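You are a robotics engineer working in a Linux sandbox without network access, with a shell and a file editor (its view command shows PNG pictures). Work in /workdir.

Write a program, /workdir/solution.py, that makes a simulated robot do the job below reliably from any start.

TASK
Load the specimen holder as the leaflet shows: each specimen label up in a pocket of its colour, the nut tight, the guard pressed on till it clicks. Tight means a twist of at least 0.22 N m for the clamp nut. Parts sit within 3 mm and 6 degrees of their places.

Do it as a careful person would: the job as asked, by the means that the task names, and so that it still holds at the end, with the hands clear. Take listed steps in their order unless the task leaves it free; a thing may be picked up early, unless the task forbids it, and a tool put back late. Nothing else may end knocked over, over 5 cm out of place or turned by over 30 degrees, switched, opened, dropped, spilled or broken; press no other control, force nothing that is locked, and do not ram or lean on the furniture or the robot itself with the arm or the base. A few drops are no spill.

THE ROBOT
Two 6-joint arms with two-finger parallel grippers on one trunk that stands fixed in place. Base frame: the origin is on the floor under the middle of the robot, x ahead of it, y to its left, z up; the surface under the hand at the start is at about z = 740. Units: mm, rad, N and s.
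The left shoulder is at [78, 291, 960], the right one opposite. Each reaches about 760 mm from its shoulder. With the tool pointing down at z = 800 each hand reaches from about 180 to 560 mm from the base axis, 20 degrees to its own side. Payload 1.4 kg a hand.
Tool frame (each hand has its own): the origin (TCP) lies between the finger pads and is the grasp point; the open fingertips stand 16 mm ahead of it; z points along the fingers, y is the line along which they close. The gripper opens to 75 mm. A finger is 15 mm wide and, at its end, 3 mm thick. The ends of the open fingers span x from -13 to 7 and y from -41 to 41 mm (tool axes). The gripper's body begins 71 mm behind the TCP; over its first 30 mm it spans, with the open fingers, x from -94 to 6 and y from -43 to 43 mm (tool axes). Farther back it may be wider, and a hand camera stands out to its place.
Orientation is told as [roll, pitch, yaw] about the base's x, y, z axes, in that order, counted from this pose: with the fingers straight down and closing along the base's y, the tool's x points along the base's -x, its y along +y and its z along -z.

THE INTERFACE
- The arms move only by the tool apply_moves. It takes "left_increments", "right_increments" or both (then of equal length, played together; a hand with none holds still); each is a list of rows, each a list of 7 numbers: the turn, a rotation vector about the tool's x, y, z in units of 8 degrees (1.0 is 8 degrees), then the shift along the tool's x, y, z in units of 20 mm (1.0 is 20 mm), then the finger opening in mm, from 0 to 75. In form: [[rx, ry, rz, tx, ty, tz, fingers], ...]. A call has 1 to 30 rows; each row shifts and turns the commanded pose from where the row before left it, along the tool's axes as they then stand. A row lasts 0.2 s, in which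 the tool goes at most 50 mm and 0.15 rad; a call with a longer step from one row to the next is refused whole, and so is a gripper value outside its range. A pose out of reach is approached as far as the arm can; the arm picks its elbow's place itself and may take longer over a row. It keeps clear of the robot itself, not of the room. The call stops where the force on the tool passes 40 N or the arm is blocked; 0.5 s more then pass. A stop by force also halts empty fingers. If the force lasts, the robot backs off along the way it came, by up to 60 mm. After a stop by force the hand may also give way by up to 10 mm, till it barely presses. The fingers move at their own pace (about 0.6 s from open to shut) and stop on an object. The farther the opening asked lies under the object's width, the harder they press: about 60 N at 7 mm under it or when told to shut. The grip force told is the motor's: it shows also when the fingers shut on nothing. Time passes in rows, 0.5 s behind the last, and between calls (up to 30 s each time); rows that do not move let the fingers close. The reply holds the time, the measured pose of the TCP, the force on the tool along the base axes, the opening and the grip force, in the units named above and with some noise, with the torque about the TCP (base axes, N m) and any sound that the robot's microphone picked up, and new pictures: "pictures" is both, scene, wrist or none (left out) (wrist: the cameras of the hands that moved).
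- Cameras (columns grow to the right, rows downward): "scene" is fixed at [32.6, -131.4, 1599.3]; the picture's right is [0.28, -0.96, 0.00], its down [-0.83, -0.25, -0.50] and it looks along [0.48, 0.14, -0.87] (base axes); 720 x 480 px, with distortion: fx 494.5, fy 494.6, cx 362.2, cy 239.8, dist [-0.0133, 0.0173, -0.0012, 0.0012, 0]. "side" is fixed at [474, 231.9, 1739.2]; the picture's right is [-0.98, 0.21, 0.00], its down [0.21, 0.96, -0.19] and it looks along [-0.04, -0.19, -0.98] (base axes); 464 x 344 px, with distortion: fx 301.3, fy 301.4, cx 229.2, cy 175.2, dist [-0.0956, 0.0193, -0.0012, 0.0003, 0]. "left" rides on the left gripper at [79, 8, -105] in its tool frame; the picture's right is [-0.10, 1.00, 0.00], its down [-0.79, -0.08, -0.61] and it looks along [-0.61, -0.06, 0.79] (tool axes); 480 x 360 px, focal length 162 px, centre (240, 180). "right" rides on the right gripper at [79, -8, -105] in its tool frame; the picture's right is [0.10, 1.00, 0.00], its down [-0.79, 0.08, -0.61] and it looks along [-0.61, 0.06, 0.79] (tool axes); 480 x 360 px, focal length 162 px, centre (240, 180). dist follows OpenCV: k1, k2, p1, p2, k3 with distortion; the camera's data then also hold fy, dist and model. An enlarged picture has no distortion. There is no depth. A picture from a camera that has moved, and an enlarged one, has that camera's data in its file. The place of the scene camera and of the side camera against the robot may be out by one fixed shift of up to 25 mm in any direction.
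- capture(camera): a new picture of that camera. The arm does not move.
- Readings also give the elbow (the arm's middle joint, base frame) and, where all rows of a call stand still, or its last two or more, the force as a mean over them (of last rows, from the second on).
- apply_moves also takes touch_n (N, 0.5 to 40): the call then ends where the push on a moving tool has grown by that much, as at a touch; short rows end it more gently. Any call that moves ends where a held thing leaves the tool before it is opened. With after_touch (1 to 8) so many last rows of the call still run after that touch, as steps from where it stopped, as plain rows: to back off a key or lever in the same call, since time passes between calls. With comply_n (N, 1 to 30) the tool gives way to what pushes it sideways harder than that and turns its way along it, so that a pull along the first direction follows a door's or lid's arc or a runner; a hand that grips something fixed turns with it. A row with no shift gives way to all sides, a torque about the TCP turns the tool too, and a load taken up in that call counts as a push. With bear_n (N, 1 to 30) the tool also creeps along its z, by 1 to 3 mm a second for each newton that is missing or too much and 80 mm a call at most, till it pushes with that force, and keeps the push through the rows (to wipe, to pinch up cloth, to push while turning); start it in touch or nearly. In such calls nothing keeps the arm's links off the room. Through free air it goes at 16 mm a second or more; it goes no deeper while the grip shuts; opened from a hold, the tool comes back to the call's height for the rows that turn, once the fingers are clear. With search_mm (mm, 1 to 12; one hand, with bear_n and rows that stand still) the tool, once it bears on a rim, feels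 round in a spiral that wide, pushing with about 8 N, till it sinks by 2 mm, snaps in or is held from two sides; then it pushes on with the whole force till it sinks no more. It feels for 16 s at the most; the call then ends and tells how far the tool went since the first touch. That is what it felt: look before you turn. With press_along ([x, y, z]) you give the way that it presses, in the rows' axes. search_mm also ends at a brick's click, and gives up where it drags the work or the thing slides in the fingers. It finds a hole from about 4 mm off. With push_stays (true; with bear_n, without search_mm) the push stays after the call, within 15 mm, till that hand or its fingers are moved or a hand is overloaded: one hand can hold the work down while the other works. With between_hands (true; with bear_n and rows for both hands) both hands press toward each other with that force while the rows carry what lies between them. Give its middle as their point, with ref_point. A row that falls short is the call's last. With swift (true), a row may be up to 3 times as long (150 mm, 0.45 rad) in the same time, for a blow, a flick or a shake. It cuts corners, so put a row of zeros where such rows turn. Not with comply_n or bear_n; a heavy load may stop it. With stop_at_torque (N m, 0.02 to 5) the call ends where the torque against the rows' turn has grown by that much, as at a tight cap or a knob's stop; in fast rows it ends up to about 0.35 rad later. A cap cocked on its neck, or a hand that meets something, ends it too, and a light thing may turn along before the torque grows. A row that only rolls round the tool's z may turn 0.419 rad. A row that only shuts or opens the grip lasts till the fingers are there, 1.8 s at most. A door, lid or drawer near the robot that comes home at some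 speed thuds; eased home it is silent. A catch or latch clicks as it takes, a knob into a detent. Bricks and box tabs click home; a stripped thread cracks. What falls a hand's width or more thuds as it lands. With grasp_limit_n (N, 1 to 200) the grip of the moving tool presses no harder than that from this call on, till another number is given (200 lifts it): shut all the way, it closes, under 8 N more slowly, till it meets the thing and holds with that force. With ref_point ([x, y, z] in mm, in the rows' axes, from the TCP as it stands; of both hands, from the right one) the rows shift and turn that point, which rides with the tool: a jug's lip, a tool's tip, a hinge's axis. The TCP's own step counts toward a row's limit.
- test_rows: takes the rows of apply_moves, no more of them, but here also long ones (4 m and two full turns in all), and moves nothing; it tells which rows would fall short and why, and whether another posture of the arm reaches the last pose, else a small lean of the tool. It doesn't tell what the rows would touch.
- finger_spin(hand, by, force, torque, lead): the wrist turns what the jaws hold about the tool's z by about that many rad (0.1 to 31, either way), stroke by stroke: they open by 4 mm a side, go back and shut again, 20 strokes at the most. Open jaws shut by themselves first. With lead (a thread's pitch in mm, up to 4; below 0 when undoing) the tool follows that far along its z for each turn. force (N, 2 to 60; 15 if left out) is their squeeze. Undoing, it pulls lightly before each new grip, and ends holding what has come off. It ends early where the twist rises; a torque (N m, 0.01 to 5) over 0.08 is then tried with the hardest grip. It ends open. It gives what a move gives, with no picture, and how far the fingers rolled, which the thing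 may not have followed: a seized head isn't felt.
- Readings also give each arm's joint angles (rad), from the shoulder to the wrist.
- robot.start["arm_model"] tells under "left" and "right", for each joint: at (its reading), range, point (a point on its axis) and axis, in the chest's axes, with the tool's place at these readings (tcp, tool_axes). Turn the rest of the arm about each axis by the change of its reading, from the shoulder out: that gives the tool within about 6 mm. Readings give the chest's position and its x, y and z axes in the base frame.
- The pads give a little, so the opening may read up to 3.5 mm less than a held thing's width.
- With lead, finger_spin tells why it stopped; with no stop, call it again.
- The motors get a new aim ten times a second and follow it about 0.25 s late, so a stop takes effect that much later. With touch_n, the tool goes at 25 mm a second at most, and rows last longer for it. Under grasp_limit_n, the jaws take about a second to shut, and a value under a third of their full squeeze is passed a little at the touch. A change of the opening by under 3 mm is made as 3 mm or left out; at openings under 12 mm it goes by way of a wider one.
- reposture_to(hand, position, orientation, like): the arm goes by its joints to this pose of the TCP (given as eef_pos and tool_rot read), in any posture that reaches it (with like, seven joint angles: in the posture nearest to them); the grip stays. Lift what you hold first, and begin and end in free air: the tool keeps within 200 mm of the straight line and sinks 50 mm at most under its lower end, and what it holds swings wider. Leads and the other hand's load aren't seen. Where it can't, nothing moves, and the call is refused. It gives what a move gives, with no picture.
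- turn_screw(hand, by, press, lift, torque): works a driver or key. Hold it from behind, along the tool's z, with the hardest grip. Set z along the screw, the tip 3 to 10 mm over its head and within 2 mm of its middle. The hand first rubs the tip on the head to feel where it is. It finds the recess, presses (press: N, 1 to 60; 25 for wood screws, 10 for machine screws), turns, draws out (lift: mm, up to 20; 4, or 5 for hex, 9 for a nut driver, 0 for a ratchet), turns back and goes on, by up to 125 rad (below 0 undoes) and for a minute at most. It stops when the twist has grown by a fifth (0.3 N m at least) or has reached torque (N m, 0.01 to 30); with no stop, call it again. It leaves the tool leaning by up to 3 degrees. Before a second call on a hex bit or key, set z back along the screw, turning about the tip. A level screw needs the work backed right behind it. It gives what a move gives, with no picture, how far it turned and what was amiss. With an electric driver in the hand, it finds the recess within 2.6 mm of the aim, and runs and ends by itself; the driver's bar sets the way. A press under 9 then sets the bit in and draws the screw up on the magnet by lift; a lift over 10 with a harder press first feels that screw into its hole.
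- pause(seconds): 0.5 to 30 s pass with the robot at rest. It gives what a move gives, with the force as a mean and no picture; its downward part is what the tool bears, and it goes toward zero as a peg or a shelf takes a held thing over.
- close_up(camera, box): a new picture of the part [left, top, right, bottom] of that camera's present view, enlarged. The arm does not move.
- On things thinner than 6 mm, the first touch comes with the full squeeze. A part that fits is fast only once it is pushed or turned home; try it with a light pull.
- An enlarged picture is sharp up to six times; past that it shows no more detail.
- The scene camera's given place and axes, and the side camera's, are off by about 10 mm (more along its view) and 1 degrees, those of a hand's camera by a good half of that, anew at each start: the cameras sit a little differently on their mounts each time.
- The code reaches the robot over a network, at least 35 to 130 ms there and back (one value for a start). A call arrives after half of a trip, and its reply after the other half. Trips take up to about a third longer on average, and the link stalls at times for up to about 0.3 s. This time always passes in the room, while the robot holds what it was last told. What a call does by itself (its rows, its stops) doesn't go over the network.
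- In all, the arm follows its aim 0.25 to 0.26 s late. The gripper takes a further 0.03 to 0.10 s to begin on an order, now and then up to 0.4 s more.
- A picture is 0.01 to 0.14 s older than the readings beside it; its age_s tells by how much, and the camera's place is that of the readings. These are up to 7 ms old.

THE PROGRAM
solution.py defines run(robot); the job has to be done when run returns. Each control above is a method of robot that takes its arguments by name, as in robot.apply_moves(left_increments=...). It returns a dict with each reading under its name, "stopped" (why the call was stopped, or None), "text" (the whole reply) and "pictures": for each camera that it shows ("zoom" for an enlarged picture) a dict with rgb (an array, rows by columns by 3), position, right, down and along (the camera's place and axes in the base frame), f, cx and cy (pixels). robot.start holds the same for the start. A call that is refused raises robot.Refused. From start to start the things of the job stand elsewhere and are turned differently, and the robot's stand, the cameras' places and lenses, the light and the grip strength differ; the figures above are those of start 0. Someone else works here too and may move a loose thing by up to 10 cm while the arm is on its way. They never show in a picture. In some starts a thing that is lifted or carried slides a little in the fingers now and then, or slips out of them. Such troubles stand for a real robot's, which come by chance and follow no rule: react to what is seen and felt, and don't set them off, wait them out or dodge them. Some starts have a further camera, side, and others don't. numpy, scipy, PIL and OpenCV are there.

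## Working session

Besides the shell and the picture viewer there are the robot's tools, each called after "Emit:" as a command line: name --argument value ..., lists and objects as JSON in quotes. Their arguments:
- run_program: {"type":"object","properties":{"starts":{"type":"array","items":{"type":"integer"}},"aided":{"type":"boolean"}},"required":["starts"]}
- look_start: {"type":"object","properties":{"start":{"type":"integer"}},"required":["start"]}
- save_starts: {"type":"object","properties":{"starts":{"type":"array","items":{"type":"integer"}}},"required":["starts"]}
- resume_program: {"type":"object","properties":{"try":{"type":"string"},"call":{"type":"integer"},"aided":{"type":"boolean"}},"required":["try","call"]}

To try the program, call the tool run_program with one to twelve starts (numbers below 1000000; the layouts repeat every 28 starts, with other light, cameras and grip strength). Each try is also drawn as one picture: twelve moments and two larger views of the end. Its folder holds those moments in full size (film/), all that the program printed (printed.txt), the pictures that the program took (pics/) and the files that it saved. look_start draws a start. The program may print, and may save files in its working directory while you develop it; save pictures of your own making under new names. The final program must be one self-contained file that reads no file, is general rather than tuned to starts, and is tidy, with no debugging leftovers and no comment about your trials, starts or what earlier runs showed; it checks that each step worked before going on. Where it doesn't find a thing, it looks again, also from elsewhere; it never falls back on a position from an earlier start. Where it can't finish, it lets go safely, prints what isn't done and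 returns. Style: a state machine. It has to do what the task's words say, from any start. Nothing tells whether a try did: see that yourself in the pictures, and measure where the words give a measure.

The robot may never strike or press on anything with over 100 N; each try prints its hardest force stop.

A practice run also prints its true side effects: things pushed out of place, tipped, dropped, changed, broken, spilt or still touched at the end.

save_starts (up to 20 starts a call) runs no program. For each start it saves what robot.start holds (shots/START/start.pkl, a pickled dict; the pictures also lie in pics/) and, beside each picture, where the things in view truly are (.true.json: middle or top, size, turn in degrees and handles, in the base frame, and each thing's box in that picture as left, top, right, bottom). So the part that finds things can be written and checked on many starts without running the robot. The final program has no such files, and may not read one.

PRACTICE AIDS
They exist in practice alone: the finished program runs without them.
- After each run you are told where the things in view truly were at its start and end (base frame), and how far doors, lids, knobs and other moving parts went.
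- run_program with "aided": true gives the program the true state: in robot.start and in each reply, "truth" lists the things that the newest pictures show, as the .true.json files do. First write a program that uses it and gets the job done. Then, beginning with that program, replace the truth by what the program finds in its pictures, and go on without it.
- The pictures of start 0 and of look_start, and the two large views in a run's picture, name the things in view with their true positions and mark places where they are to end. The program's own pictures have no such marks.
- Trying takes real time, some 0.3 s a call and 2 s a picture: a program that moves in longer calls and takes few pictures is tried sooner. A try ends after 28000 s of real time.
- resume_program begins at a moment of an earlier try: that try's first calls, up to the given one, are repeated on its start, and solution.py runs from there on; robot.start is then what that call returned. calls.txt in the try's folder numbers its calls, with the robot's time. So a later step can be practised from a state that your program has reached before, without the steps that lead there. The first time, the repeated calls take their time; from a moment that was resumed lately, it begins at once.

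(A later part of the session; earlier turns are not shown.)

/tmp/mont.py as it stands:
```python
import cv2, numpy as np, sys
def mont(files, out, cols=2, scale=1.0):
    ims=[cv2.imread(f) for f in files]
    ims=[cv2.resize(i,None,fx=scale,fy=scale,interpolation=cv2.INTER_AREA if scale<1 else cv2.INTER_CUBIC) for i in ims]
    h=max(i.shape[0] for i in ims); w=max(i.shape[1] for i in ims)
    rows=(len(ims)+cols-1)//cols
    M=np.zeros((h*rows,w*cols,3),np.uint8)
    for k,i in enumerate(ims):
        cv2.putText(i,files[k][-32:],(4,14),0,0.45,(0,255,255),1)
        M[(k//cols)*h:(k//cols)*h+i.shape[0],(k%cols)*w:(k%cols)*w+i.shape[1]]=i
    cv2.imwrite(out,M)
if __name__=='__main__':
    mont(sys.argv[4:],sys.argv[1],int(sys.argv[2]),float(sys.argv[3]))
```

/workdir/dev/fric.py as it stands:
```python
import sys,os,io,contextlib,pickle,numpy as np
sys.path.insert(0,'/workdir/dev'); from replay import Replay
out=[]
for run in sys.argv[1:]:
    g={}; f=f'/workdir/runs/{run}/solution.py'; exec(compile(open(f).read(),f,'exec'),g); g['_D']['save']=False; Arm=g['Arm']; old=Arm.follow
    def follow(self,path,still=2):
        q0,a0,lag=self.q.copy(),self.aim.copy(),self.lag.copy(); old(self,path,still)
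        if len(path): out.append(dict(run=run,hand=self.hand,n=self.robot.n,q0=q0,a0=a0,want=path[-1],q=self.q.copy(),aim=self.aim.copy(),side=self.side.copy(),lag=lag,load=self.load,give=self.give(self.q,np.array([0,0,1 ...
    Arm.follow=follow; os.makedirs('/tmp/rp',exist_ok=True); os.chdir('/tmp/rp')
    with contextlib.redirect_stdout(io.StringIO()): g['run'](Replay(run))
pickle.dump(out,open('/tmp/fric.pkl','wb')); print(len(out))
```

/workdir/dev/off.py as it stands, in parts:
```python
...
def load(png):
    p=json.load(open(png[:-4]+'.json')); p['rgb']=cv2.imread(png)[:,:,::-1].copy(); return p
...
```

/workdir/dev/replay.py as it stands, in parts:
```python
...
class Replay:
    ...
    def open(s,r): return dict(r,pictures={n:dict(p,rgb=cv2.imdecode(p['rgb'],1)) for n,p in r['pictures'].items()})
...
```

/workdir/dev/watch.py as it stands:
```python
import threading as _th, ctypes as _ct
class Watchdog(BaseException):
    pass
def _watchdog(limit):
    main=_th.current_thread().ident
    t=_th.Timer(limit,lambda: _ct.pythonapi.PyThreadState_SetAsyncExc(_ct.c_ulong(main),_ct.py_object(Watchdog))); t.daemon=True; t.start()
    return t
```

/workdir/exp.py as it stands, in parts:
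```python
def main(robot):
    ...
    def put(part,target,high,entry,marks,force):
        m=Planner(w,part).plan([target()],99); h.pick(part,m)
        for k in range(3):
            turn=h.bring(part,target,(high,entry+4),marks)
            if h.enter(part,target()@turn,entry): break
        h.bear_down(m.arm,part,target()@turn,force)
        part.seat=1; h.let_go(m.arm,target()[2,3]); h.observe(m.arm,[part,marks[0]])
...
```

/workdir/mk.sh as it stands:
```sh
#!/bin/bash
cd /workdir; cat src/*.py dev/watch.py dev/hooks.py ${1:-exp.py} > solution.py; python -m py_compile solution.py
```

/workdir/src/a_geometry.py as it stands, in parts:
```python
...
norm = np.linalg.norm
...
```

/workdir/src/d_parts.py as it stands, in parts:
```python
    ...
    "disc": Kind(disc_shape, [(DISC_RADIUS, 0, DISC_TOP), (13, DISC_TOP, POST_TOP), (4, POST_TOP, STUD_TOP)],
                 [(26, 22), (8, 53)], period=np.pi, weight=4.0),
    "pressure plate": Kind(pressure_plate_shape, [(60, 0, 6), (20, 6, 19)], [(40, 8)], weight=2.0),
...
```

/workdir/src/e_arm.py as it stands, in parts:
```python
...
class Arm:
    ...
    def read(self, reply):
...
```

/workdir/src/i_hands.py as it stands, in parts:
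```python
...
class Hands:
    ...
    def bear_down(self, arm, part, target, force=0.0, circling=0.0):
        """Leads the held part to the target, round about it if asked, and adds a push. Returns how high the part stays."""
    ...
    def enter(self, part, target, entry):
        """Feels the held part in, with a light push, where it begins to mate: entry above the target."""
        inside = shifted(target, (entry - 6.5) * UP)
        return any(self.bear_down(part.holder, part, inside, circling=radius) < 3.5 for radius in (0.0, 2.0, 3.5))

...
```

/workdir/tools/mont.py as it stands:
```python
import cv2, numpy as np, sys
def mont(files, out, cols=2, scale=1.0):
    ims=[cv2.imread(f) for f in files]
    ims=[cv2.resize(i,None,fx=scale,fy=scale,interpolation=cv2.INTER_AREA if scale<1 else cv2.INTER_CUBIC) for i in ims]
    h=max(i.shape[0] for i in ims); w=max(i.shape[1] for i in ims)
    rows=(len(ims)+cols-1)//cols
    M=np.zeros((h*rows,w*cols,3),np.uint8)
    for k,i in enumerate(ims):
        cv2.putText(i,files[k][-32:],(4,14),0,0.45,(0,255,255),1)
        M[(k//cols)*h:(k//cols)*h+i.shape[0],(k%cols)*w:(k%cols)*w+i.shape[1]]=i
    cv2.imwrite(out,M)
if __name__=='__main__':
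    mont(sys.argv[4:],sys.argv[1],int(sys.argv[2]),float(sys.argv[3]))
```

```bash
cd /workdir && python - <<'E'
s=open('exp.py').read()
s=s.replace("""            if h.enter(part,target()@turn,entry): break
""","""            if entry<15 and h.bear_down(m.arm,part,target()@turn,force)<entry-4: break
            if h.enter(part,target()@turn,entry): break
""")
open('exp.py','w').write(s)
E
sed -i 's/period=np.pi, weight=4.0/period=np.pi, weight=2.5/' src/d_parts.py; ./mk.sh
```

```text
(no output)
```

Emit:
run_program --starts '[1]'

```text
start 1: the program ran to its end; ended at 138 s after 80 calls; force stops 0; side effects: none; picture: runs/015_start1/film.png
truly, at the start (base frame, mm): loading plate middle [460.0, 435.0, 753.0], turned -91.0 degrees; holder disc middle [471.0, 747.0, 774.0], turned 125.0 degrees; black specimen middle [413.0, 226.0, 752.0], turned 28.0 degrees; green specimen middle [596.0, 399.0, 752.0], turned 168.0 degrees; red specimen middle [540.0, 286.0, 752.0], turned 108.0 degrees; black specimen middle [266.0, 380.0, 752.0], turned -161.0 degrees; green specimen middle [398.0, 98.0, 752.0], turned -92.0 degrees; red specimen middle [268.0, 259.0, 752.0], turned 60.0 degrees; pressure plate middle [268.0, 573.0, 749.0], turned 59.0 degrees; clamp nut middle [340.0, 132.0, 747.0], turned 93.0 degrees; thread guard middle [510.0, 563.0, 750.0], turned -37.0 degrees; red plug middle [260.0, 47.0, 747.0], turned 90.0 degrees; black plug middle [364.0, 27.0, 747.0], turned 90.0 degrees; yellow plug middle [312.0, -73.0, 747.0], turned 90.0 degrees; blue plug middle [416.0, -3.0, 747.0], turned 90.0 degrees; rectifier middle [575.0, -35.0, 791.0], turned -90.0 degrees
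truly, at the end (base frame, mm): loading plate middle [460.0, 435.0, 753.0], turned -91.0 degrees; holder disc middle [460.0, 435.0, 791.0], turned 89.0 degrees; black specimen middle [461.0, 484.0, 772.0], turned 86.0 degrees; green specimen middle [605.0, 471.0, 752.0], turned 172.0 degrees; red specimen middle [540.0, 286.0, 752.0], turned 108.0 degrees; black specimen middle [459.0, 384.0, 772.0], turned 147.0 degrees; green specimen middle [398.0, 98.0, 752.0], turned -92.0 degrees; red specimen middle [268.0, 259.0, 752.0], turned 60.0 degrees; pressure plate middle [268.0, 573.0, 749.0], turned 59.0 degrees; clamp nut middle [340.0, 132.0, 747.0], turned 93.0 degrees; thread guard middle [510.0, 563.0, 750.0], turned -37.0 degrees; leaflet middle [751.0, 511.0, 873.0], turned -92.0 degrees; yellow plug middle [312.0, -73.0, 747.0], turned 90.0 degrees; ammeter middle [550.0, -420.0, 804.0], turned -90.0 degrees; hull cell middle [555.0, -240.0, 811.0], turned -90.0 degrees; blue plug middle [416.0, -3.0, 747.0], turned 90.0 degrees
pressed: off [-0.6 -0.4 -0.4] lean 0.1 F [-1.6  0.3  6.6]
  [51] pressed: off [-0.8 -0.4 -0.1] lean 0.4 F [-6.6 -2.5  3.9]
  [55] black: sup 0.89 n 57 chi 0 moved [0.6 0.8 0.3]
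  [55] disc: sup 0.97 n 259 chi 5 moved [-0.7  0.2  0.7]
PICK black [271.2 381.3] left grip 30 tilt -10 az 20 cost 1.3 final True t 98
  [57] black: sup 0.87 n 76 chi 1 moved [-1.7 -1.4 -0.3]
  [59] black: sup 0.86 n 76 chi 4 moved [-0.6 -0.9  0.2]
  [60] settle [3.4 0.3 0. ] [ 0.1 -0.4 -0.5]deg -> [-1.4 -2.   0.4] [-0.3  0.5 -0.4]deg in 1
  [62] settle [-1.  -2.1  0.8] [-0.2  0.3 -0.1]deg -> [-0.2 -1.2  0.3] [-0.1  0.1 -0.1]deg in 1
  opening 28.6 force 50.1
  [65] plate: sup 1.00 n 56 chi 4 moved [-3.9  0.5  0. ]
  [65] black(held): sup 0.84 n 57 chi 0 moved [-0.1 -0.  -0. ]
  [65] disc: sup 0.98 n 252 chi 1 moved [-0.1 -0.   0.6]
  [67] plate: sup 0.98 n 53 chi 0 moved [-0.6  0.  -0.2]
  [67] black(held): sup 0.98 n 58 chi 18 moved [-0.9  0.7  0.5]
  [67] disc: sup 0.97 n 239 chi 0 moved [0.  0.  0.3]
  [70] settle [-1.1  0.7 -1. ] [0.7 1.  0.3]deg -> [ 0.2  0.2 -0.6] [0.8 0.6 0.7]deg in 3
  [71] pressed: off [-0.4 -0.7 -0.5] lean 0.5 F [2.  0.4 7.2]
  [72] pressed: off [-0.1 -0.6  0.3] lean 0.3 F [6.9 0.2 1.9]
  [76] black: sup 0.79 n 58 chi 0 moved [-0.  -0.5  0.2]
  [76] disc: sup 0.97 n 255 chi 2 moved [-1.1 -0.3  0.6]
PICK green [605.2 400.8] left grip 30 tilt 20 az 10 cost 2.3 final True t 130
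  [78] green: sup 1.00 n 78 chi 1 moved [-0.2 -1.9 -0.4]
  [80] green: sup 0.06 n 78 NOT FOUND
Traceback (most recent call last):
  File "solution.py", line 1557, in dev_run
    try: main(r)
         ~~~~^^^
  File "solution.py", line 1593, in main
    put(p,lambda: disc.pose()@standing(*xy,3),40,9,[disc,plate],4)
    ~~~^^^^^^^^^^^^^^^^^^^^^^^^^^^^^^^^^^^^^^^^^^^^^^^^^^^^^^^^^^^
  File "solution.py", line 1583, in put
    m=Planner(w,part).plan([target()],99); h.pick(part,m)
                                           ~~~~~~^^^^^^^^
  File "solution.py", line 1523, in <lambda>
    old=getattr(cls,name); setattr(cls,name,lambda self,*a,**k: f(old,self,*a,**k))
                                                                ~^^^^^^^^^^^^^^^^^
  File "solution.py", line 1571, in _
    old(self,part,move); print(f"  opening {move.arm.opening} force {move.arm.reply[move.arm.hand+'_grip_force']}")
    ~~~^^^^^^^^^^^^^^^^
  File "solution.py", line 1400, in pick
    raise Trouble(f"the {part.name} is not where it was")
<run_path>.Trouble: the green is not where it was

calls 80 t 137 cpu 13
```

```bash
cd /workdir && python tools/mont.py /tmp/m.png 2 0.8 runs/015_start1/o078.jpg runs/015_start1/o080.jpg; head -40 runs/015_start1/printed.txt | cut -c1-170; ls runs/015_start1/film
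```

```text
  [9] fingers left sup 0.95 mount [  78.7    7.6 -105.2] turn [ 0.2 -0.1 -0. ]
  [13] fingers right sup 0.91 mount [  85.4  -10.3 -105.1] turn [-0.  -0.4  0. ]
PICK disc [479.6 747.1] left grip 26 tilt 30 az 50 cost 3.5 final True t 25
  [16] disc: sup 0.96 n 271 chi 4 moved [-3.7  6.4  6.9]
  [18] disc: sup 0.97 n 235 chi 2 moved [0.8 1.6 1.7]
  [22] settle [ -2.4  -4.4 -11.7] [-1.2  0.9 -0. ]deg -> [ 4.3  6.3 10.4] [ 1.4 -1.1 -0.1]deg in 4
  [24] settle [-0.9  1.   2.3] [ 0.3 -0.1  0. ]deg -> [-0.1  0.8  1.5] [ 0.2 -0.4 -0. ]deg in 1
  opening 25.4 force 50.4
  [27] disc(held): sup 0.98 n 215 chi 1 moved [0.6 0.4 0.4]
  [27] plate: sup 0.86 n 28 chi 3 moved [0.7 2.4 0.3]
  [29] disc(held): sup 0.94 n 215 chi 0 moved [0. 0. 0.]
  [29] plate: sup 0.90 n 29 chi 1 moved [ 0.1 -0.3 -0.1]
  [30] settle [-0.9 -0.9 -1.7] [-0.   0.3  0.1]deg -> [ 0.4 -0.6 -0.8] [ 0.1 -0.  -0.2]deg in 1
  [31] pressed: off [-0.8 -0.4 -0.1] lean 0.3 F [ 1.  -0.4  4.2]
  [32] pressed: off [-0.9 -0.4 -0.9] lean 0.2 F [-2.3  0.4 10.2]
  [36] disc: sup 0.98 n 248 chi 1 moved [0.2 0.6 0.7]
  [36] plate: sup 1.00 n 46 chi 1 moved [-0.3  0.1 -0.4]
PICK black [418.9 226.8] left grip 30 tilt 10 az 350 cost 0.9 final True t 68
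  [38] black: sup 0.92 n 78 chi 0 moved [-0.9 -0.9 -0.6]
  [40] black: sup 0.88 n 78 chi 1 moved [-0.5 -0.2 -0.4]
  [41] settle [3.9 0.2 0.9] [-0.2 -0.7 -0.1]deg -> [-1.6  1.2  0.3] [0.  0.4 0.1]deg in 1
  [44] settle [1.7 0.3 0.6] [-0.1 -0.3  0.2]deg -> [ 0.9 -0.2 -0.7] [-0.2 -0.1  0.6]deg in 2
  opening 28.3 force 50.3
  [47] plate: sup 0.98 n 44 chi 2 moved [-0.6 -1.3 -0.3]
  [47] black(held): sup 0.95 n 61 chi 0 moved [-0.1 -0.  -0.2]
  [47] disc: sup 0.98 n 261 chi 2 moved [-0.  -0.3  0.7]
  [49] plate: sup 0.97 n 32 chi 3 moved [-0.5  0.4 -0.3]
  [49] black(held): sup 0.69 n 61 chi 0 moved [-0.  -0.1 -0. ]
  [49] disc: sup 0.97 n 246 chi 3 moved [-0.3  0.3  0.5]
  [49] settle [ 0.7 -0.2  0.3] [ 0.  -0.2  0.5]deg
  [50] pressed: off [-0.6 -0.4 -0.4] lean 0.1 F [-1.6  0.3  6.6]
  [51] pressed: off [-0.8 -0.4 -0.1] lean 0.4 F [-6.6 -2.5  3.9]
  [55] black: sup 0.89 n 57 chi 0 moved [0.6 0.8 0.3]
  [55] disc: sup 0.97 n 259 chi 5 moved [-0.7  0.2  0.7]
PICK black [271.2 381.3] left grip 30 tilt -10 az 20 cost 1.3 final True t 98
  [57] black: sup 0.87 n 76 chi 1 moved [-1.7 -1.4 -0.3]
  [59] black: sup 0.86 n 76 chi 4 moved [-0.6 -0.9  0.2]
  [60] settle [3.4 0.3 0. ] [ 0.1 -0.4 -0.5]deg -> [-1.4 -2.   0.4] [-0.3  0.5 -0.4]deg in 1
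  [62] settle [-1.  -2.1  0.8] [-0.2  0.3 -0.1]deg -> [-0.2 -1.2  0.3] [-0.1  0.1 -0.1]deg in 1
  opening 28.6 force 50.1
00_0s.png
01_10s.png
02_22s.png
03_37s.png
04_48s.png
05_61s.png
06_74s.png
07_87s.png
08_98s.png
09_109s.png
10_124s.png
11_138s.png
```

View /tmp/m.png

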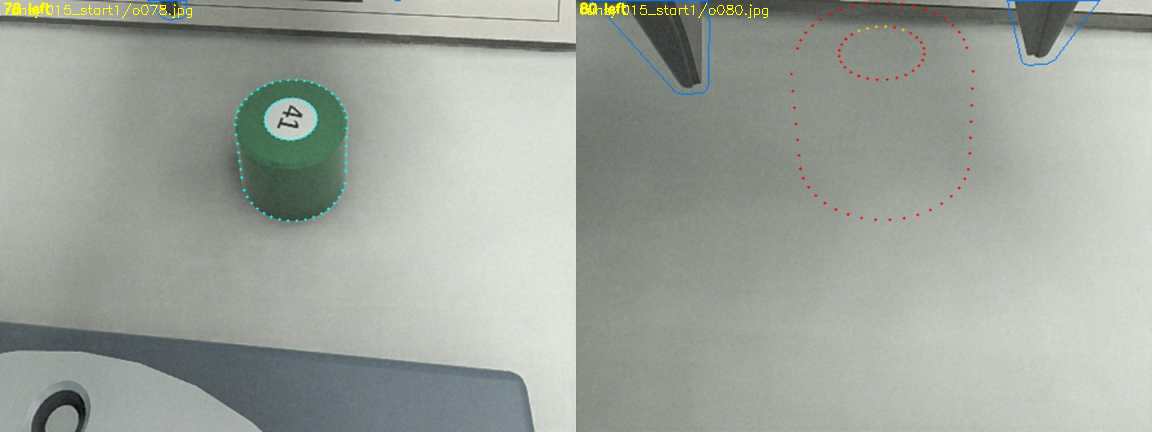

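```bash
cd /workdir && python dev/fric.py 013_start1 014_start15 015_start1 && python - <<'E'
import pickle,numpy as np
np.set_printoptions(precision=0,suppress=True,linewidth=200)
D=pickle.load(open('/tmp/fric.pkl','rb'))
for d in D:
    if d['run'].startswith('015') and 14<=d['n']<=45:
        print(d['n'],'rows',len(d['path']),'ld',d['load'],'ask',1000*(d['want']-d['q0']),'err',1000*(d['q']-d['want']),'lead',1000*(d['aim']-d['q']-d['give']*d['load']),'lead0',1000*(d['a0']-d['q0']-d['give']*d['load']))
E
```

```text
215
14 rows 13 ld 0.0 ask [-1078.  -472.   238.   157.   -22.     1.] err [ 3. 10.  5. -3. 20.  0.] lead [ -8.  11. -22.  24. -21. -16.] lead0 [  7.  19. -17. -17.   0. -16.]
15 rows 21 ld 0.0 ask [ -817.  1426. -1419.  -517.    13.    51.] err [  5. -24.  40. -28.  -5.   5.] lead [ -8.  45. -55.  41.  18.  10.] lead0 [  8. -19.  22.  11. -17.  15.]
17 rows 5 ld 0.0 ask [ -19.   -4.  156. -154.   12.  -23.] err [  1.  23. -12.  12.  -0.  -1.] lead [ -9.  18.  14. -14.  18. -15.] lead0 [ -8.  45. -55.  41.  18.  10.]
19 rows 1 ld 0.0 ask [  0. -19.   0.  -6.   6.   0.] err [-2. 16. 13. -1. -1. -0.] lead [ -6. -29.   1. -10.  18. -15.] lead0 [ -9.  18.  14. -14.  18. -15.]
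20 rows 2 ld 0.0 ask [  0. -24.   0.  -8.  -5.   0.] err [ 1. 23. -1.  9.  1. -4.] lead [ -7. -48.   2. -19. -12. -11.] lead0 [ -6. -29.   1. -10.  18. -15.]
21 rows 1 ld 0.0 ask [  0. -22.   0.  -8.  -6.   0.] err [ 0.  8.  1.  6.  5. -0.] lead [ -7. -44.   1. -19. -16. -11.] lead0 [ -7. -48.   2. -19. -12. -11.]
22 rows 1 ld 0.0 ask [  0.   0. -13.   0.  -6.   0.] err [ -0.  -5. -23.  -2.   3.  -1.] lead [ -7. -38.  -8. -17. -17. -10.] lead0 [ -7. -44.   1. -19. -16. -11.]
23 rows 7 ld 0.0 ask [  0.  29.  85. -84.  -1.   3.] err [-2. -8. 14. -7.  1.  1.] lead [ -5.  28.   2.  -8. -16.   9.] lead0 [ -7. -38.  -8. -17. -17. -10.]
24 rows 1 ld 0.0 ask [ 0.  0.  9. -9. -7.  0.] err [-0.  1. -6.  4.  2.  1.] lead [ -5.  28.  15. -17. -18.   8.] lead0 [ -5.  28.   2.  -8. -16.   9.]
26 rows 18 ld 2.5 ask [ 496. -817. 1258. -433.  -60. -106.] err [ 1.  4.  7. 19. -1. -1.] lead [  1. -41.   4. -35.  15.  10.] lead0 [ -4.  39.  24.   6. -12.   8.]
28 rows 3 ld 2.5 ask [ -2.  46.  20. -97.  -7.  -9.] err [-2.  7.  0.  1.  1.  1.] lead [ -7.  14.   4. -35. -17. -16.] lead0 [  1. -40.   4. -34.  15.  10.]
30 rows 1 ld 2.5 ask [ 0. -5.  0.  0.  0. -7.] err [-1.  1.  1. -5. -2.  2.] lead [ -7. -44.   3. -29. -15. -18.] lead0 [ -7.  14.   4. -34. -17. -16.]
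35 rows 7 ld 0.0 ask [   2. -146. -100.  246.    1.    1.] err [ -1.  -8. -14. -19.  -2.   2.] lead [  3. -36. -15.  24.   3.   7.] lead0 [ -2.  -8.  -8. -17.   2.  -3.]
37 rows 11 ld 0.0 ask [551. 127. -67. 338.  56. 115.] err [ 1. -2. -2.  5. -4. -5.] lead [  2.  22. -18.  13.  19.  13.] lead0 [  3. -36. -15.  24.   3.   7.]
39 rows 5 ld 0.0 ask [   3.   89.   61. -148.    7.    8.] err [ -2.  -0.  -2. -11.  -0.  -3.] lead [  4.  22.  14. -19.  19.  15.] lead0 [  2.  22. -18.  13.  19.  13.]
41 rows 1 ld 0.0 ask [ 0.  0.  0. 14. -4.  0.] err [ 0.  0.  3.  4. -0.  3.] lead [  3.  22.  11.  14. -13.  12.] lead0 [  4.  22.  14. -19.  19.  15.]
42 rows 4 ld 0.0 ask [  3.  49.  18. -74.   1.   1.] err [-3. -1. -2. -4.  3.  1.] lead [  6.  23.  16. -21.  15.  13.] lead0 [  3.  22.  11.  14. -13.  12.]
43 rows 1 ld 0.0 ask [0. 0. 0. 6. 0. 5.] err [ 0.  2. -0.  8.  0.  3.] lead [ 5. 21. 16. 10. 15. 10.] lead0 [  6.  23.  16. -21.  15.  13.]
44 rows 1 ld 0.0 ask [ 0.  0.  0. -8.  0. -3.] err [ 0.  2.  0. -7. -0.  0.] lead [  5.  19.  15. -18.  15. -14.] lead0 [ 5. 21. 16. 10. 15. 10.]
```

```bash
cd /workdir && cat > /tmp/f2.py <<'E'
import pickle,numpy as np
np.set_printoptions(precision=1,suppress=True,linewidth=200)
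D=pickle.load(open('/tmp/fric.pkl','rb'))
for j in (1,2,3):
    print('joint',j+1)
    rows=[]
    for d in D:
        p=np.vstack([d['q0'],d['path']])[:,j]; s=d['side'][j]
        # length of last monotone run
        k=len(p)-1
        while k>0 and (p[k]-p[k-1])*s>-0.0008: k-=1
        run=abs(p[-1]-p[k]); 
        if abs(d['aim'][j]-d['a0'][j])<1e-9: continue
        last=abs(p[-1]-p[-2])
        rows.append((s,run,last,1000*(d['aim']-d['q'])[j],1000*d['give'][j],d['load'],d['q'][2],int(d['run'][:3]),d['hand']=='left',1000*(d['q']-d['q0'])[j]))
    R=np.array(rows)
    for s in (1,-1):
        for lo,hi in ((0,.008),(.008,.02),(.02,.06),(.06,.2),(.2,9)):
            m=(R[:,0]==s)&(R[:,1]>=lo)&(R[:,1]<hi)&(R[:,5]==0)
            if m.sum(): print(' s',s,'run',lo,hi,'n',m.sum(),'lead',np.percentile(R[m,3],[0,10,25,50,75,90,100]))
        m=(R[:,0]==s)&(R[:,1]>.02)&(R[:,5]==0)
        A=np.c_[np.ones(m.sum()),R[m,4]]; c=np.linalg.lstsq(A,R[m,3],rcond=None)[0]; print('   vs give',c,'rms',np.std(R[m,3]-A@c).round(1),'give range',R[m,4].min().round(1),R[m,4].max().round(1))
        m=(R[:,0]==s)&(R[:,1]>.01)&(R[:,5]>0); print('   loaded',[(r[5],round((r[3]-c[0]-c[1]*r[4])/r[4],1)) for r in R[m].tolist()])
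E
python /tmp/f2.py
```

```text
joint 2
 s 1 run 0 0.008 n 14 lead [-0.4  9.1 12.5 22.4 27.1 40.3 46.4]
 s 1 run 0.008 0.02 n 10 lead [10.3 14.1 16.3 20.  25.6 38.6 41.1]
 s 1 run 0.02 0.06 n 42 lead [ 9.3 14.1 15.8 22.5 29.4 74.6 96.7]
 s 1 run 0.06 0.2 n 26 lead [-4.2  8.2 13.6 16.7 22.3 25.5 34.6]
 s 1 run 0.2 9 n 22 lead [11.1 13.8 17.9 22.2 28.1 35.  44.8]
   vs give [ 6.  -3.8] rms 16.3 give range -7.4 -2.1
   loaded [(4.0, np.float64(5.4)), (4.0, np.float64(4.8)), (2.0, np.float64(3.9)), (2.0, np.float64(3.3)), (4.0, np.float64(3.3)), (4.0, np.float64(5.5)), (2.5, np.float64(4.6))]
 s -1 run 0 0.008 n 10 lead [-42.2 -41.8 -36.8 -35.4 -31.2 -22.1 -15.1]
 s -1 run 0.008 0.02 n 3 lead [-58.9 -52.9 -43.9 -28.9 -25.1 -22.7 -21.2]
 s -1 run 0.02 0.06 n 15 lead [-50.  -48.3 -46.6 -40.3 -37.6 -34.6 -31.2]
 s -1 run 0.06 0.2 n 6 lead [-39.3 -38.1 -36.6 -35.2 -32.2 -25.8 -20.1]
 s -1 run 0.2 9 n 13 lead [-37.2 -26.9 -19.9 -14.9 -13.  -10.7  -9.5]
   vs give [-1.6  6.6] rms 5.2 give range -7.3 -2.0
   loaded [(2.5, np.float64(3.9))]
joint 3
 s 1 run 0 0.008 n 6 lead [ 5.5 10.7 16.4 18.1 30.3 35.2 36.2]
 s 1 run 0.008 0.02 n 15 lead [-16.2   5.3  12.1  14.6  22.5  25.6  28.2]
 s 1 run 0.02 0.06 n 23 lead [ 0.   8.7  9.5 16.2 20.9 26.1 28.9]
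 s 1 run 0.06 0.2 n 21 lead [-14.4   2.   13.2  19.4  22.2  33.8  49.6]
 s 1 run 0.2 9 n 15 lead [ 8.5  9.7 13.2 17.8 21.9 25.8 36.5]
   vs give [21.2  1.3] rms 10.3 give range -4.3 -1.2
   loaded [(4.0, np.float64(2.6)), (4.0, np.float64(4.4)), (2.0, np.float64(-4.6)), (2.0, np.float64(-1.6)), (4.0, np.float64(8.0)), (4.0, np.float64(3.3)), (4.0, np.float64(3.5)), (4.0, np.float64(3.2)), (2.5, np.float64(5.8)), (2.5, np.float64(6.0))]
 s -1 run 0 0.008 n 4 lead [-22.4 -20.8 -18.3 -14.2 -11.4 -11.3 -11.2]
 s -1 run 0.008 0.02 n 6 lead [-39.5 -35.2 -28.4 -14.2  -3.1   2.9   7.3]
 s -1 run 0.02 0.06 n 21 lead [-34.7 -24.8 -20.5 -14.7 -12.3 -10.4  -1.1]
 s -1 run 0.06 0.2 n 8 lead [-28.6 -28.1 -25.8 -21.1 -16.2 -15.7 -15. ]
 s -1 run 0.2 9 n 16 lead [-55.2 -41.9 -25.3 -20.3 -16.5 -10.4  -0.4]
   vs give [-1.8  5.8] rms 9.5 give range -4.3 -2.3
   loaded [(4.0, np.float64(9.1)), (4.0, np.float64(0.4))]
joint 4
 s 1 run 0 0.008 n 6 lead [ 1.8  3.5  6.4 12.9 16.7 17.9 18.8]
 s 1 run 0.008 0.02 n 7 lead [10.7 12.9 18.1 26.6 30.7 35.5 37.5]
 s 1 run 0.02 0.06 n 2 lead [17.  17.7 18.8 20.5 22.3 23.3 24. ]
 s 1 run 0.06 0.2 n 27 lead [ 8.9 11.1 16.6 18.8 22.7 31.8 41. ]
 s 1 run 0.2 9 n 14 lead [ 7.1 13.7 16.7 23.1 25.9 27.5 36.3]
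   vs give [20.2 -0.7] rms 6.2 give range -18.1 6.0
   loaded [(4.0, np.float64(-24.0)), (4.0, np.float64(-21.3))]
 s -1 run 0 0.008 n 7 lead [-45.5 -41.1 -31.1 -22.3 -19.6 -15.5 -10. ]
 s -1 run 0.008 0.02 n 7 lead [-45.5 -39.6 -34.7 -27.8 -18.6 -17.8 -17.1]
 s -1 run 0.02 0.06 n 7 lead [-32.3 -31.  -26.6 -22.7 -21.7 -18.3 -13.7]
 s -1 run 0.06 0.2 n 51 lead [-44.6 -29.2 -26.5 -20.8 -19.  -14.7  -3.3]
 s -1 run 0.2 9 n 18 lead [-32.5 -30.6 -25.3 -20.1 -14.9 -12.6   0.1]
   vs give [-21.3   0.2] rms 7.4 give range -19.0 8.1
   loaded [(4.0, np.float64(5.1)), (4.0, np.float64(4.0)), (2.0, np.float64(17.1)), (2.0, np.float64(-1.7)), (4.0, np.float64(-89.8)), (4.0, np.float64(-174.7)), (4.0, np.float64(15.6)), (2.5, np.float64(4.0)), (2.5, np.float64(3.9))]
```

```bash
cd /workdir && cat > /tmp/f3.py <<'E'
import pickle,numpy as np
from scipy.optimize import minimize
np.set_printoptions(precision=2,suppress=True,linewidth=200)
D=[d for d in pickle.load(open('/tmp/fric.pkl','rb')) if d['hand']=='left']
W={4.0:4.5,2.5:4.5,2.0:3.0,0.0:0.0,1.0:1.0}
def run(p,j,show=False):
    b0,b1,f0,f1,sb,sf,qb,qf,r,r2,tau=p; nll=0; last=None; res=[]
    for d in D:
        if d['run']!=last: last=d['run']; x=np.zeros(4); P=np.diag([sb**2,sf**2,qb**2,qf**2]); 
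        s=d['side'][j]; k=np.exp(-np.linalg.norm(d['q']-d['q0'])/abs(tau))
        F=np.diag([1,1,k,k]); x=F@x; P=F@P@F.T+np.diag([0,0,qb**2,qf**2])*(1-k*k)
        if abs(d['aim'][j]-d['a0'][j])<1e-9: continue
        lev=-1000*d['give'][j] if j in(1,2,3) else 0
        y=1000*(d['aim']-d['q']-d['give']*W[d['load']])[j]-(b0+b1*lev+s*(f0+f1*abs(lev)))
        h=np.array([1,s,1,s]); far=np.linalg.norm(d['path'][-1]-(d['path'][-2] if len(d['path'])>1 else d['q0']))
        S=h@P@h+r*r+(r2*far*10)**2; e=y-h@x
        nll+=0.5*np.log(S)+2.5*np.log(1+e*e/S/4); res.append((e,len(d['path'])))
        w=1/(1+max(e*e/S-2,0)/4); K=P@h/S*w; x=x+K*e; P=P-np.outer(K,h@P)
    if show:
        R=np.array(res); print('   err pct small',np.percentile(abs(R[R[:,1]<=2,0]),[50,80,95]),'large',np.percentile(abs(R[R[:,1]>2,0]),[50,80,95]))
    return nll
for j in range(6):
    p0=[0,0,[6,10,16,20,16,13][j],0,2,2,3,3,2,2,.3]
    o=minimize(run,p0,args=(j,),method='Powell',options=dict(maxiter=6,xtol=.02,ftol=1e-3))
    print(j+1,dict(zip('b0 b1 f0 f1 sb sf qb qf r r2 tau'.split(),o.x.round(2).tolist())),round(o.fun,1)); run(o.x,j,True)
E
python /tmp/f3.py
```

```text
1 {'b0': -0.75, 'b1': 0.0, 'f0': 3.64, 'f1': 0.0, 'sb': 0.0, 'sf': -0.0, 'qb': 3.36, 'qf': 0.0, 'r': 0.98, 'r2': 0.0, 'tau': 0.63} 149.4
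   err pct small [1.53 3.61 4.39] large [2.23 4.23 6.02]
2 {'b0': -3.47, 'b1': -1.34, 'f0': 9.72, 'f1': 3.87, 'sb': 3.9, 'sf': 1.6, 'qb': 4.76, 'qf': 0.0, 'r': 2.4, 'r2': -0.0, 'tau': -0.45} 304.8
   err pct small [ 3.07  6.02 10.49] large [ 3.61  8.07 14.89]
3 {'b0': 0.03, 'b1': 0.06, 'f0': 18.89, 'f1': -0.51, 'sb': 1.58, 'sf': 0.05, 'qb': 4.36, 'qf': 3.8, 'r': 5.27, 'r2': -0.03, 'tau': 2.78} 323.3
   err pct small [ 7.4  11.46 20.18] large [ 4.23 11.45 23.05]
4 {'b0': -2.22, 'b1': 0.1, 'f0': 20.92, 'f1': -0.07, 'sb': 1.24, 'sf': 3.12, 'qb': 1.55, 'qf': 3.8, 'r': 3.12, 'r2': 0.0, 'tau': -0.0} 311.5
   err pct small [ 5.8  10.81 19.88] large [ 3.28  8.43 15.36]
5 {'b0': -0.55, 'b1': 0.0, 'f0': 14.73, 'f1': 0.0, 'sb': 1.14, 'sf': 0.52, 'qb': 1.89, 'qf': 0.11, 'r': 1.76, 'r2': 0.0, 'tau': -0.42} 182.6
   err pct small [2.08 3.36 4.33] large [1.96 3.7  6.24]
6 {'b0': -1.33, 'b1': 0.0, 'f0': 12.99, 'f1': 0.0, 'sb': 1.16, 'sf': 0.86, 'qb': 2.31, 'qf': 0.71, 'r': 2.17, 'r2': 0.8, 'tau': 0.91} 228.2
   err pct small [2.47 3.92 5.56] large [2.59 4.58 7.51]
```

```bash
cd /workdir && python - <<'E'
import pickle,numpy as np
np.set_printoptions(precision=0,suppress=True,linewidth=200)
D=pickle.load(open('/tmp/fric.pkl','rb'))
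W={4.0:4.5,2.5:4.5,2.0:3.0,0.0:0.0,1.0:1.0}
for d in D:
    if len(d['path'])<=2 and not (d['run'][:3]=='014' and d['n']>150):
        g=d['give']*W[d['load']]; f=lambda v:' '.join(f'{x:4.0f}' for x in 1000*v[1:4])
        print(d['run'][1:3],f"{d['n']:3d} q3 {d['q'][2]:.2f} ask",f(d['want']-d['q0']),'| daim',f(d['aim']-d['a0']),'| dq',f(d['q']-d['q0']),'| lead0',f(d['a0']-d['q0']-g),'| lead',f(d['aim']-d['q']-g))
E
```

```text
13  21 q3 2.12 ask   17    0    0 | daim   14    0    0 | dq   13   -1    2 | lead0   24  -16   16 | lead   25  -15   13
13  22 q3 2.11 ask    0    0    7 | daim    0    0   11 | dq    3   -4    7 | lead0   25  -15   13 | lead   22  -11   17
13  23 q3 2.11 ask    0    0    0 | daim    0    0    0 | dq   -0    1   -2 | lead0   22  -11   17 | lead   22  -12   19
13  24 q3 2.11 ask    0    0    0 | daim    0    0    0 | dq    0   -0    1 | lead0   22  -12   19 | lead   22  -12   18
13  37 q3 0.72 ask    0    6    0 | daim    0   -5    0 | dq   -0    4   -4 | lead0   31   15  -22 | lead   31    5  -18
13  75 q3 1.31 ask    0    0    0 | daim    0    0    0 | dq   -0    1   -1 | lead0   21   20  -20 | lead   21   19  -19
13  76 q3 1.31 ask    0    0    0 | daim    0    0    0 | dq    3   -1   -0 | lead0   21   19  -19 | lead   18   19  -19
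13  77 q3 1.31 ask   -5    0    0 | daim  -55    0    0 | dq   -4    1   -0 | lead0   18   19  -19 | lead  -33   18  -19
13  78 q3 1.31 ask   -4    0    0 | daim   -4    0    0 | dq   -0    1   -3 | lead0  -33   18  -19 | lead  -36   18  -16
13  89 q3 0.97 ask   14    0    7 | daim    8    0   44 | dq   17    3   22 | lead0   23   22  -20 | lead   15   19    2
13  90 q3 0.94 ask    0  -14    0 | daim    0  -44    0 | dq   -3  -24   -2 | lead0   15   19    2 | lead   17   -2    4
13  92 q3 0.99 ask   10    0    0 | daim    7    0    0 | dq   12    0   -2 | lead0   22   29  -29 | lead   16   29  -27
13  98 q3 1.90 ask    6    0    0 | daim    8    0    0 | dq    3   13  -13 | lead0   18   22  -28 | lead   23    9  -15
13  99 q3 1.90 ask   -5    0    0 | daim  -57    0    0 | dq   -3    0    2 | lead0   23    9  -15 | lead  -31    9  -16
13 111 q3 1.90 ask   -5    0    0 | daim  -55    0    0 | dq   -4    4  -10 | lead0    9   28  -30 | lead  -42   24  -21
13 112 q3 1.90 ask   -4    0    0 | daim   -3    0    0 | dq   -3    1   -0 | lead0  -42   24  -21 | lead  -42   23  -20
13 118 q3 1.49 ask    0    0    0 | daim    0    0    0 | dq    5   -1   -1 | lead0   19   19  -22 | lead   14   20  -21
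13 119 q3 1.49 ask    0    0    0 | daim    0    0    0 | dq   -0    0    0 | lead0   14   20  -21 | lead   14   20  -21
13 120 q3 1.49 ask    0    0    0 | daim    0    0    0 | dq   -1    1   -1 | lead0   14   20  -21 | lead   15   18  -20
13 121 q3 1.49 ask    0    0    0 | daim    0    0    0 | dq    0   -0    1 | lead0   15   18  -20 | lead   14   19  -21
13 138 q3 1.25 ask   -4    0    0 | daim  -60    0    0 | dq   -3    0   -2 | lead0   22   16  -20 | lead  -35   16  -18
13 149 q3 1.50 ask   10    0    0 | daim    5    0    0 | dq    1    8  -10 | lead0   13   34  -30 | lead   17   26  -20
13 156 q3 2.07 ask    8    0    0 | daim    8    0    0 | dq    7    1   -2 | lead0   16   24  -28 | lead   17   23  -25
13 157 q3 2.07 ask    0    0    0 | daim    0    0    0 | dq   -1    7   -6 | lead0   17   23  -25 | lead   17   16  -20
13 158 q3 2.07 ask   -4    0    0 | daim  -58    0    0 | dq   -4   -1    2 | lead0   17   16  -20 | lead  -37   17  -22
13 175 q3 1.52 ask    0    0    9 | daim    0    0   42 | dq    1   -1   17 | lead0   23   31  -19 | lead   23   32    6
13 176 q3 1.52 ask    0    0   -7 | daim    0    0  -40 | dq    5    1   -3 | lead0   23   32    6 | lead   18   31  -31
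13 177 q3 1.52 ask  -10    0    0 | daim  -58    0    0 | dq   -4   -1   -8 | lead0   18   31  -30 | lead  -37   32  -21
13 178 q3 1.52 ask    0    0    0 | daim    0    0    0 | dq   -1    1   -0 | lead0  -37   32  -21 | lead  -36   31  -21
14  19 q3 1.41 ask    6    0  -14 | daim    1    0  -12 | dq    1   -0   -4 | lead0   25   17  -26 | lead   24   17  -34
14  21 q3 1.45 ask    0    0    0 | daim    0    0    0 | dq    0    0   -2 | lead0   28    8  -20 | lead   28    8  -18
14  25 q3 1.30 ask   32   11  -43 | daim   31   42  -85 | dq   43    1  -27 | lead0   33  -34   28 | lead   21    7  -30
14  27 q3 1.27 ask    0  -10    0 | daim    0  -45    0 | dq    4  -31   -2 | lead0   22    7  -26 | lead   18   -7  -25
14  28 q3 1.27 ask    0   20    0 | daim    0   37    0 | dq    1    9   -5 | lead0   18   -7  -25 | lead   17   21  -20
14  29 q3 1.27 ask    0    0   19 | daim    0    0   65 | dq    1    0   27 | lead0   16   21  -23 | lead   16   20   15
14  30 q3 1.27 ask    0    0   -7 | daim    0    0  -49 | dq    0   -0   -2 | lead0   16   20   16 | lead   16   20  -31
14  36 q3 1.31 ask   -4   56  -73 | daim  -34   52  -77 | dq   -1   52  -72 | lead0    4   20  -22 | lead  -29   21  -27
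14  49 q3 1.03 ask    0    0   11 | daim    0    0   58 | dq    7   -1   26 | lead0   22   19  -21 | lead   14   20   11
14  50 q3 0.99 ask    0  -14    0 | daim    0  -53    0 | dq    3  -40    0 | lead0   14   20   11 | lead   11    7   10
14  51 q3 1.02 ask    0   21    0 | daim    0   37    0 | dq    0   27    1 | lead0   11    7   10 | lead   11   17    9
14  53 q3 1.07 ask    4    0    0 | daim    4    0    0 | dq    1   12  -10 | lead0   23   29  -34 | lead   26   17  -24
14  59 q3 1.61 ask    5    0    0 | daim    5    0    0 | dq    0    6   -5 | lead0   14   27  -27 | lead   19   21  -23
14  60 q3 1.61 ask    0    0    0 | daim    0    0    0 | dq    1   -0    1 | lead0   19   21  -23 | lead   18   21  -23
14  78 q3 1.14 ask   -7    0    0 | daim  -46    0    0 | dq   -3    6   -1 | lead0   28    9  -17 | lead  -15    2  -16
14  79 q3 1.14 ask    0  -12    0 | daim    0  -42    0 | dq   -1   -0   -0 | lead0  -15    2  -16 | lead  -14  -39  -16
14  80 q3 1.13 ask    0  -12    0 | daim    0   -6    0 | dq    0  -14   -2 | lead0  -14  -39  -16 | lead  -14  -31  -14
14  81 q3 1.12 ask    5    0    0 | daim   49    0    0 | dq    2   -3   -2 | lead0  -14  -31  -14 | lead   33  -28  -12
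14  99 q3 1.17 ask    0    0   -7 | daim    0    0   -2 | dq    1    1   -1 | lead0   32    7  -22 | lead   30    6  -22
14 100 q3 1.17 ask    0    0   -8 | daim    0    0   -5 | dq    3   -0    0 | lead0   30    6  -22 | lead   28    6  -28
14 101 q3 1.17 ask   -9    0    0 | daim  -52    0    0 | dq   -3   -1   -3 | lead0   28    6  -28 | lead  -21    7  -25
14 102 q3 1.17 ask   -5    0    0 | daim   -3    0    0 | dq   -1    1   -2 | lead0  -21    7  -25 | lead  -23    6  -23
14 115 q3 0.71 ask    0    0   14 | daim    0    0   70 | dq    0   46   -1 | lead0   10   50  -45 | lead   10    3   27
14 116 q3 0.70 ask  -22    0  -15 | daim  -63    0  -74 | dq   -3   -9   -2 | lead0   10    3   27 | lead  -50   12  -46
14 117 q3 0.68 ask  -17    0   -8 | daim   -9    0   -0 | dq   -0  -25   -0 | lead0  -50   12  -46 | lead  -59   36  -45
14 119 q3 0.75 ask    0  -25   28 | daim    0  -32   50 | dq   -1  -34   22 | lead0   11  -14   -3 | lead   12  -13   24
14 120 q3 0.75 ask    0   13    0 | daim    0   42    0 | dq    1    5    6 | lead0   12  -13   24 | lead   11   23   18
14 121 q3 0.76 ask    0    5    0 | daim    0    0    0 | dq    0    8    1 | lead0   11   23   18 | lead   10   16   18
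14 127 q3 1.28 ask   11    0    0 | daim    7    0    0 | dq    6    1   -0 | lead0   24    9  -23 | lead   26    9  -22
14 128 q3 1.28 ask    5    0    0 | daim    2    0    0 | dq    0    0   -0 | lead0   26    9  -22 | lead   27    9  -22
14 129 q3 1.28 ask    4    0    0 | daim    2    0    0 | dq    7    1   -1 | lead0   27    9  -22 | lead   22    8  -21
14 147 q3 1.27 ask    0    0    0 | daim    0    0    0 | dq   -1    5   -5 | lead0   20   21  -27 | lead   21   16  -23
15  19 q3 0.70 ask  -19    0   -6 | daim  -50    0   -3 | dq   -3   13   -7 | lead0   18   14  -14 | lead  -29    1  -10
15  20 q3 0.70 ask  -24    0   -8 | daim  -21    0   -9 | dq   -2   -1    0 | lead0  -29    1  -10 | lead  -48    2  -19
15  21 q3 0.70 ask  -22    0   -8 | daim   -9    0   -2 | dq  -14    1   -2 | lead0  -48    2  -19 | lead  -44    1  -19
15  22 q3 0.66 ask    0  -13    0 | daim    0  -46    0 | dq   -5  -37   -2 | lead0  -44    1  -19 | lead  -38   -8  -17
15  24 q3 0.76 ask    0    9   -9 | daim    0   15  -14 | dq    1    2   -5 | lead0   28    2   -8 | lead   28   15  -17
15  30 q3 2.05 ask   -5    0    0 | daim  -63    0    0 | dq   -4    1   -5 | lead0   24   11  -16 | lead  -34   10  -11
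15  41 q3 1.94 ask    0    0   14 | daim    0    0   52 | dq    0    3   18 | lead0   22   14  -19 | lead   22   11   14
15  43 q3 1.95 ask    0    0    6 | daim    0    0   45 | dq    2   -0   14 | lead0   23   16  -21 | lead   21   16   10
15  44 q3 1.95 ask    0    0   -8 | daim    0    0  -43 | dq    2    0  -15 | lead0   21   16   10 | lead   19   15  -18
15  60 q3 2.20 ask    0    0   12 | daim    0    0   48 | dq    0    6   11 | lead0   11   16  -15 | lead   11   10   22
15  62 q3 2.22 ask    0    0   -7 | daim    0    0   -4 | dq    1   -0   -5 | lead0   14   13  -20 | lead   14   13  -20
15  68 q3 1.23 ask   -5    0    0 | daim  -63    0    0 | dq   -4   -0   -5 | lead0   23   12  -17 | lead  -37   13  -12
15  69 q3 1.23 ask    0    0    0 | daim    0    0    0 | dq   -0    0    1 | lead0  -37   13  -12 | lead  -36   13  -12
15  70 q3 1.24 ask    0    0    0 | daim    0    0    0 | dq   -1    1   -1 | lead0  -36   13  -12 | lead  -36   12  -11
```

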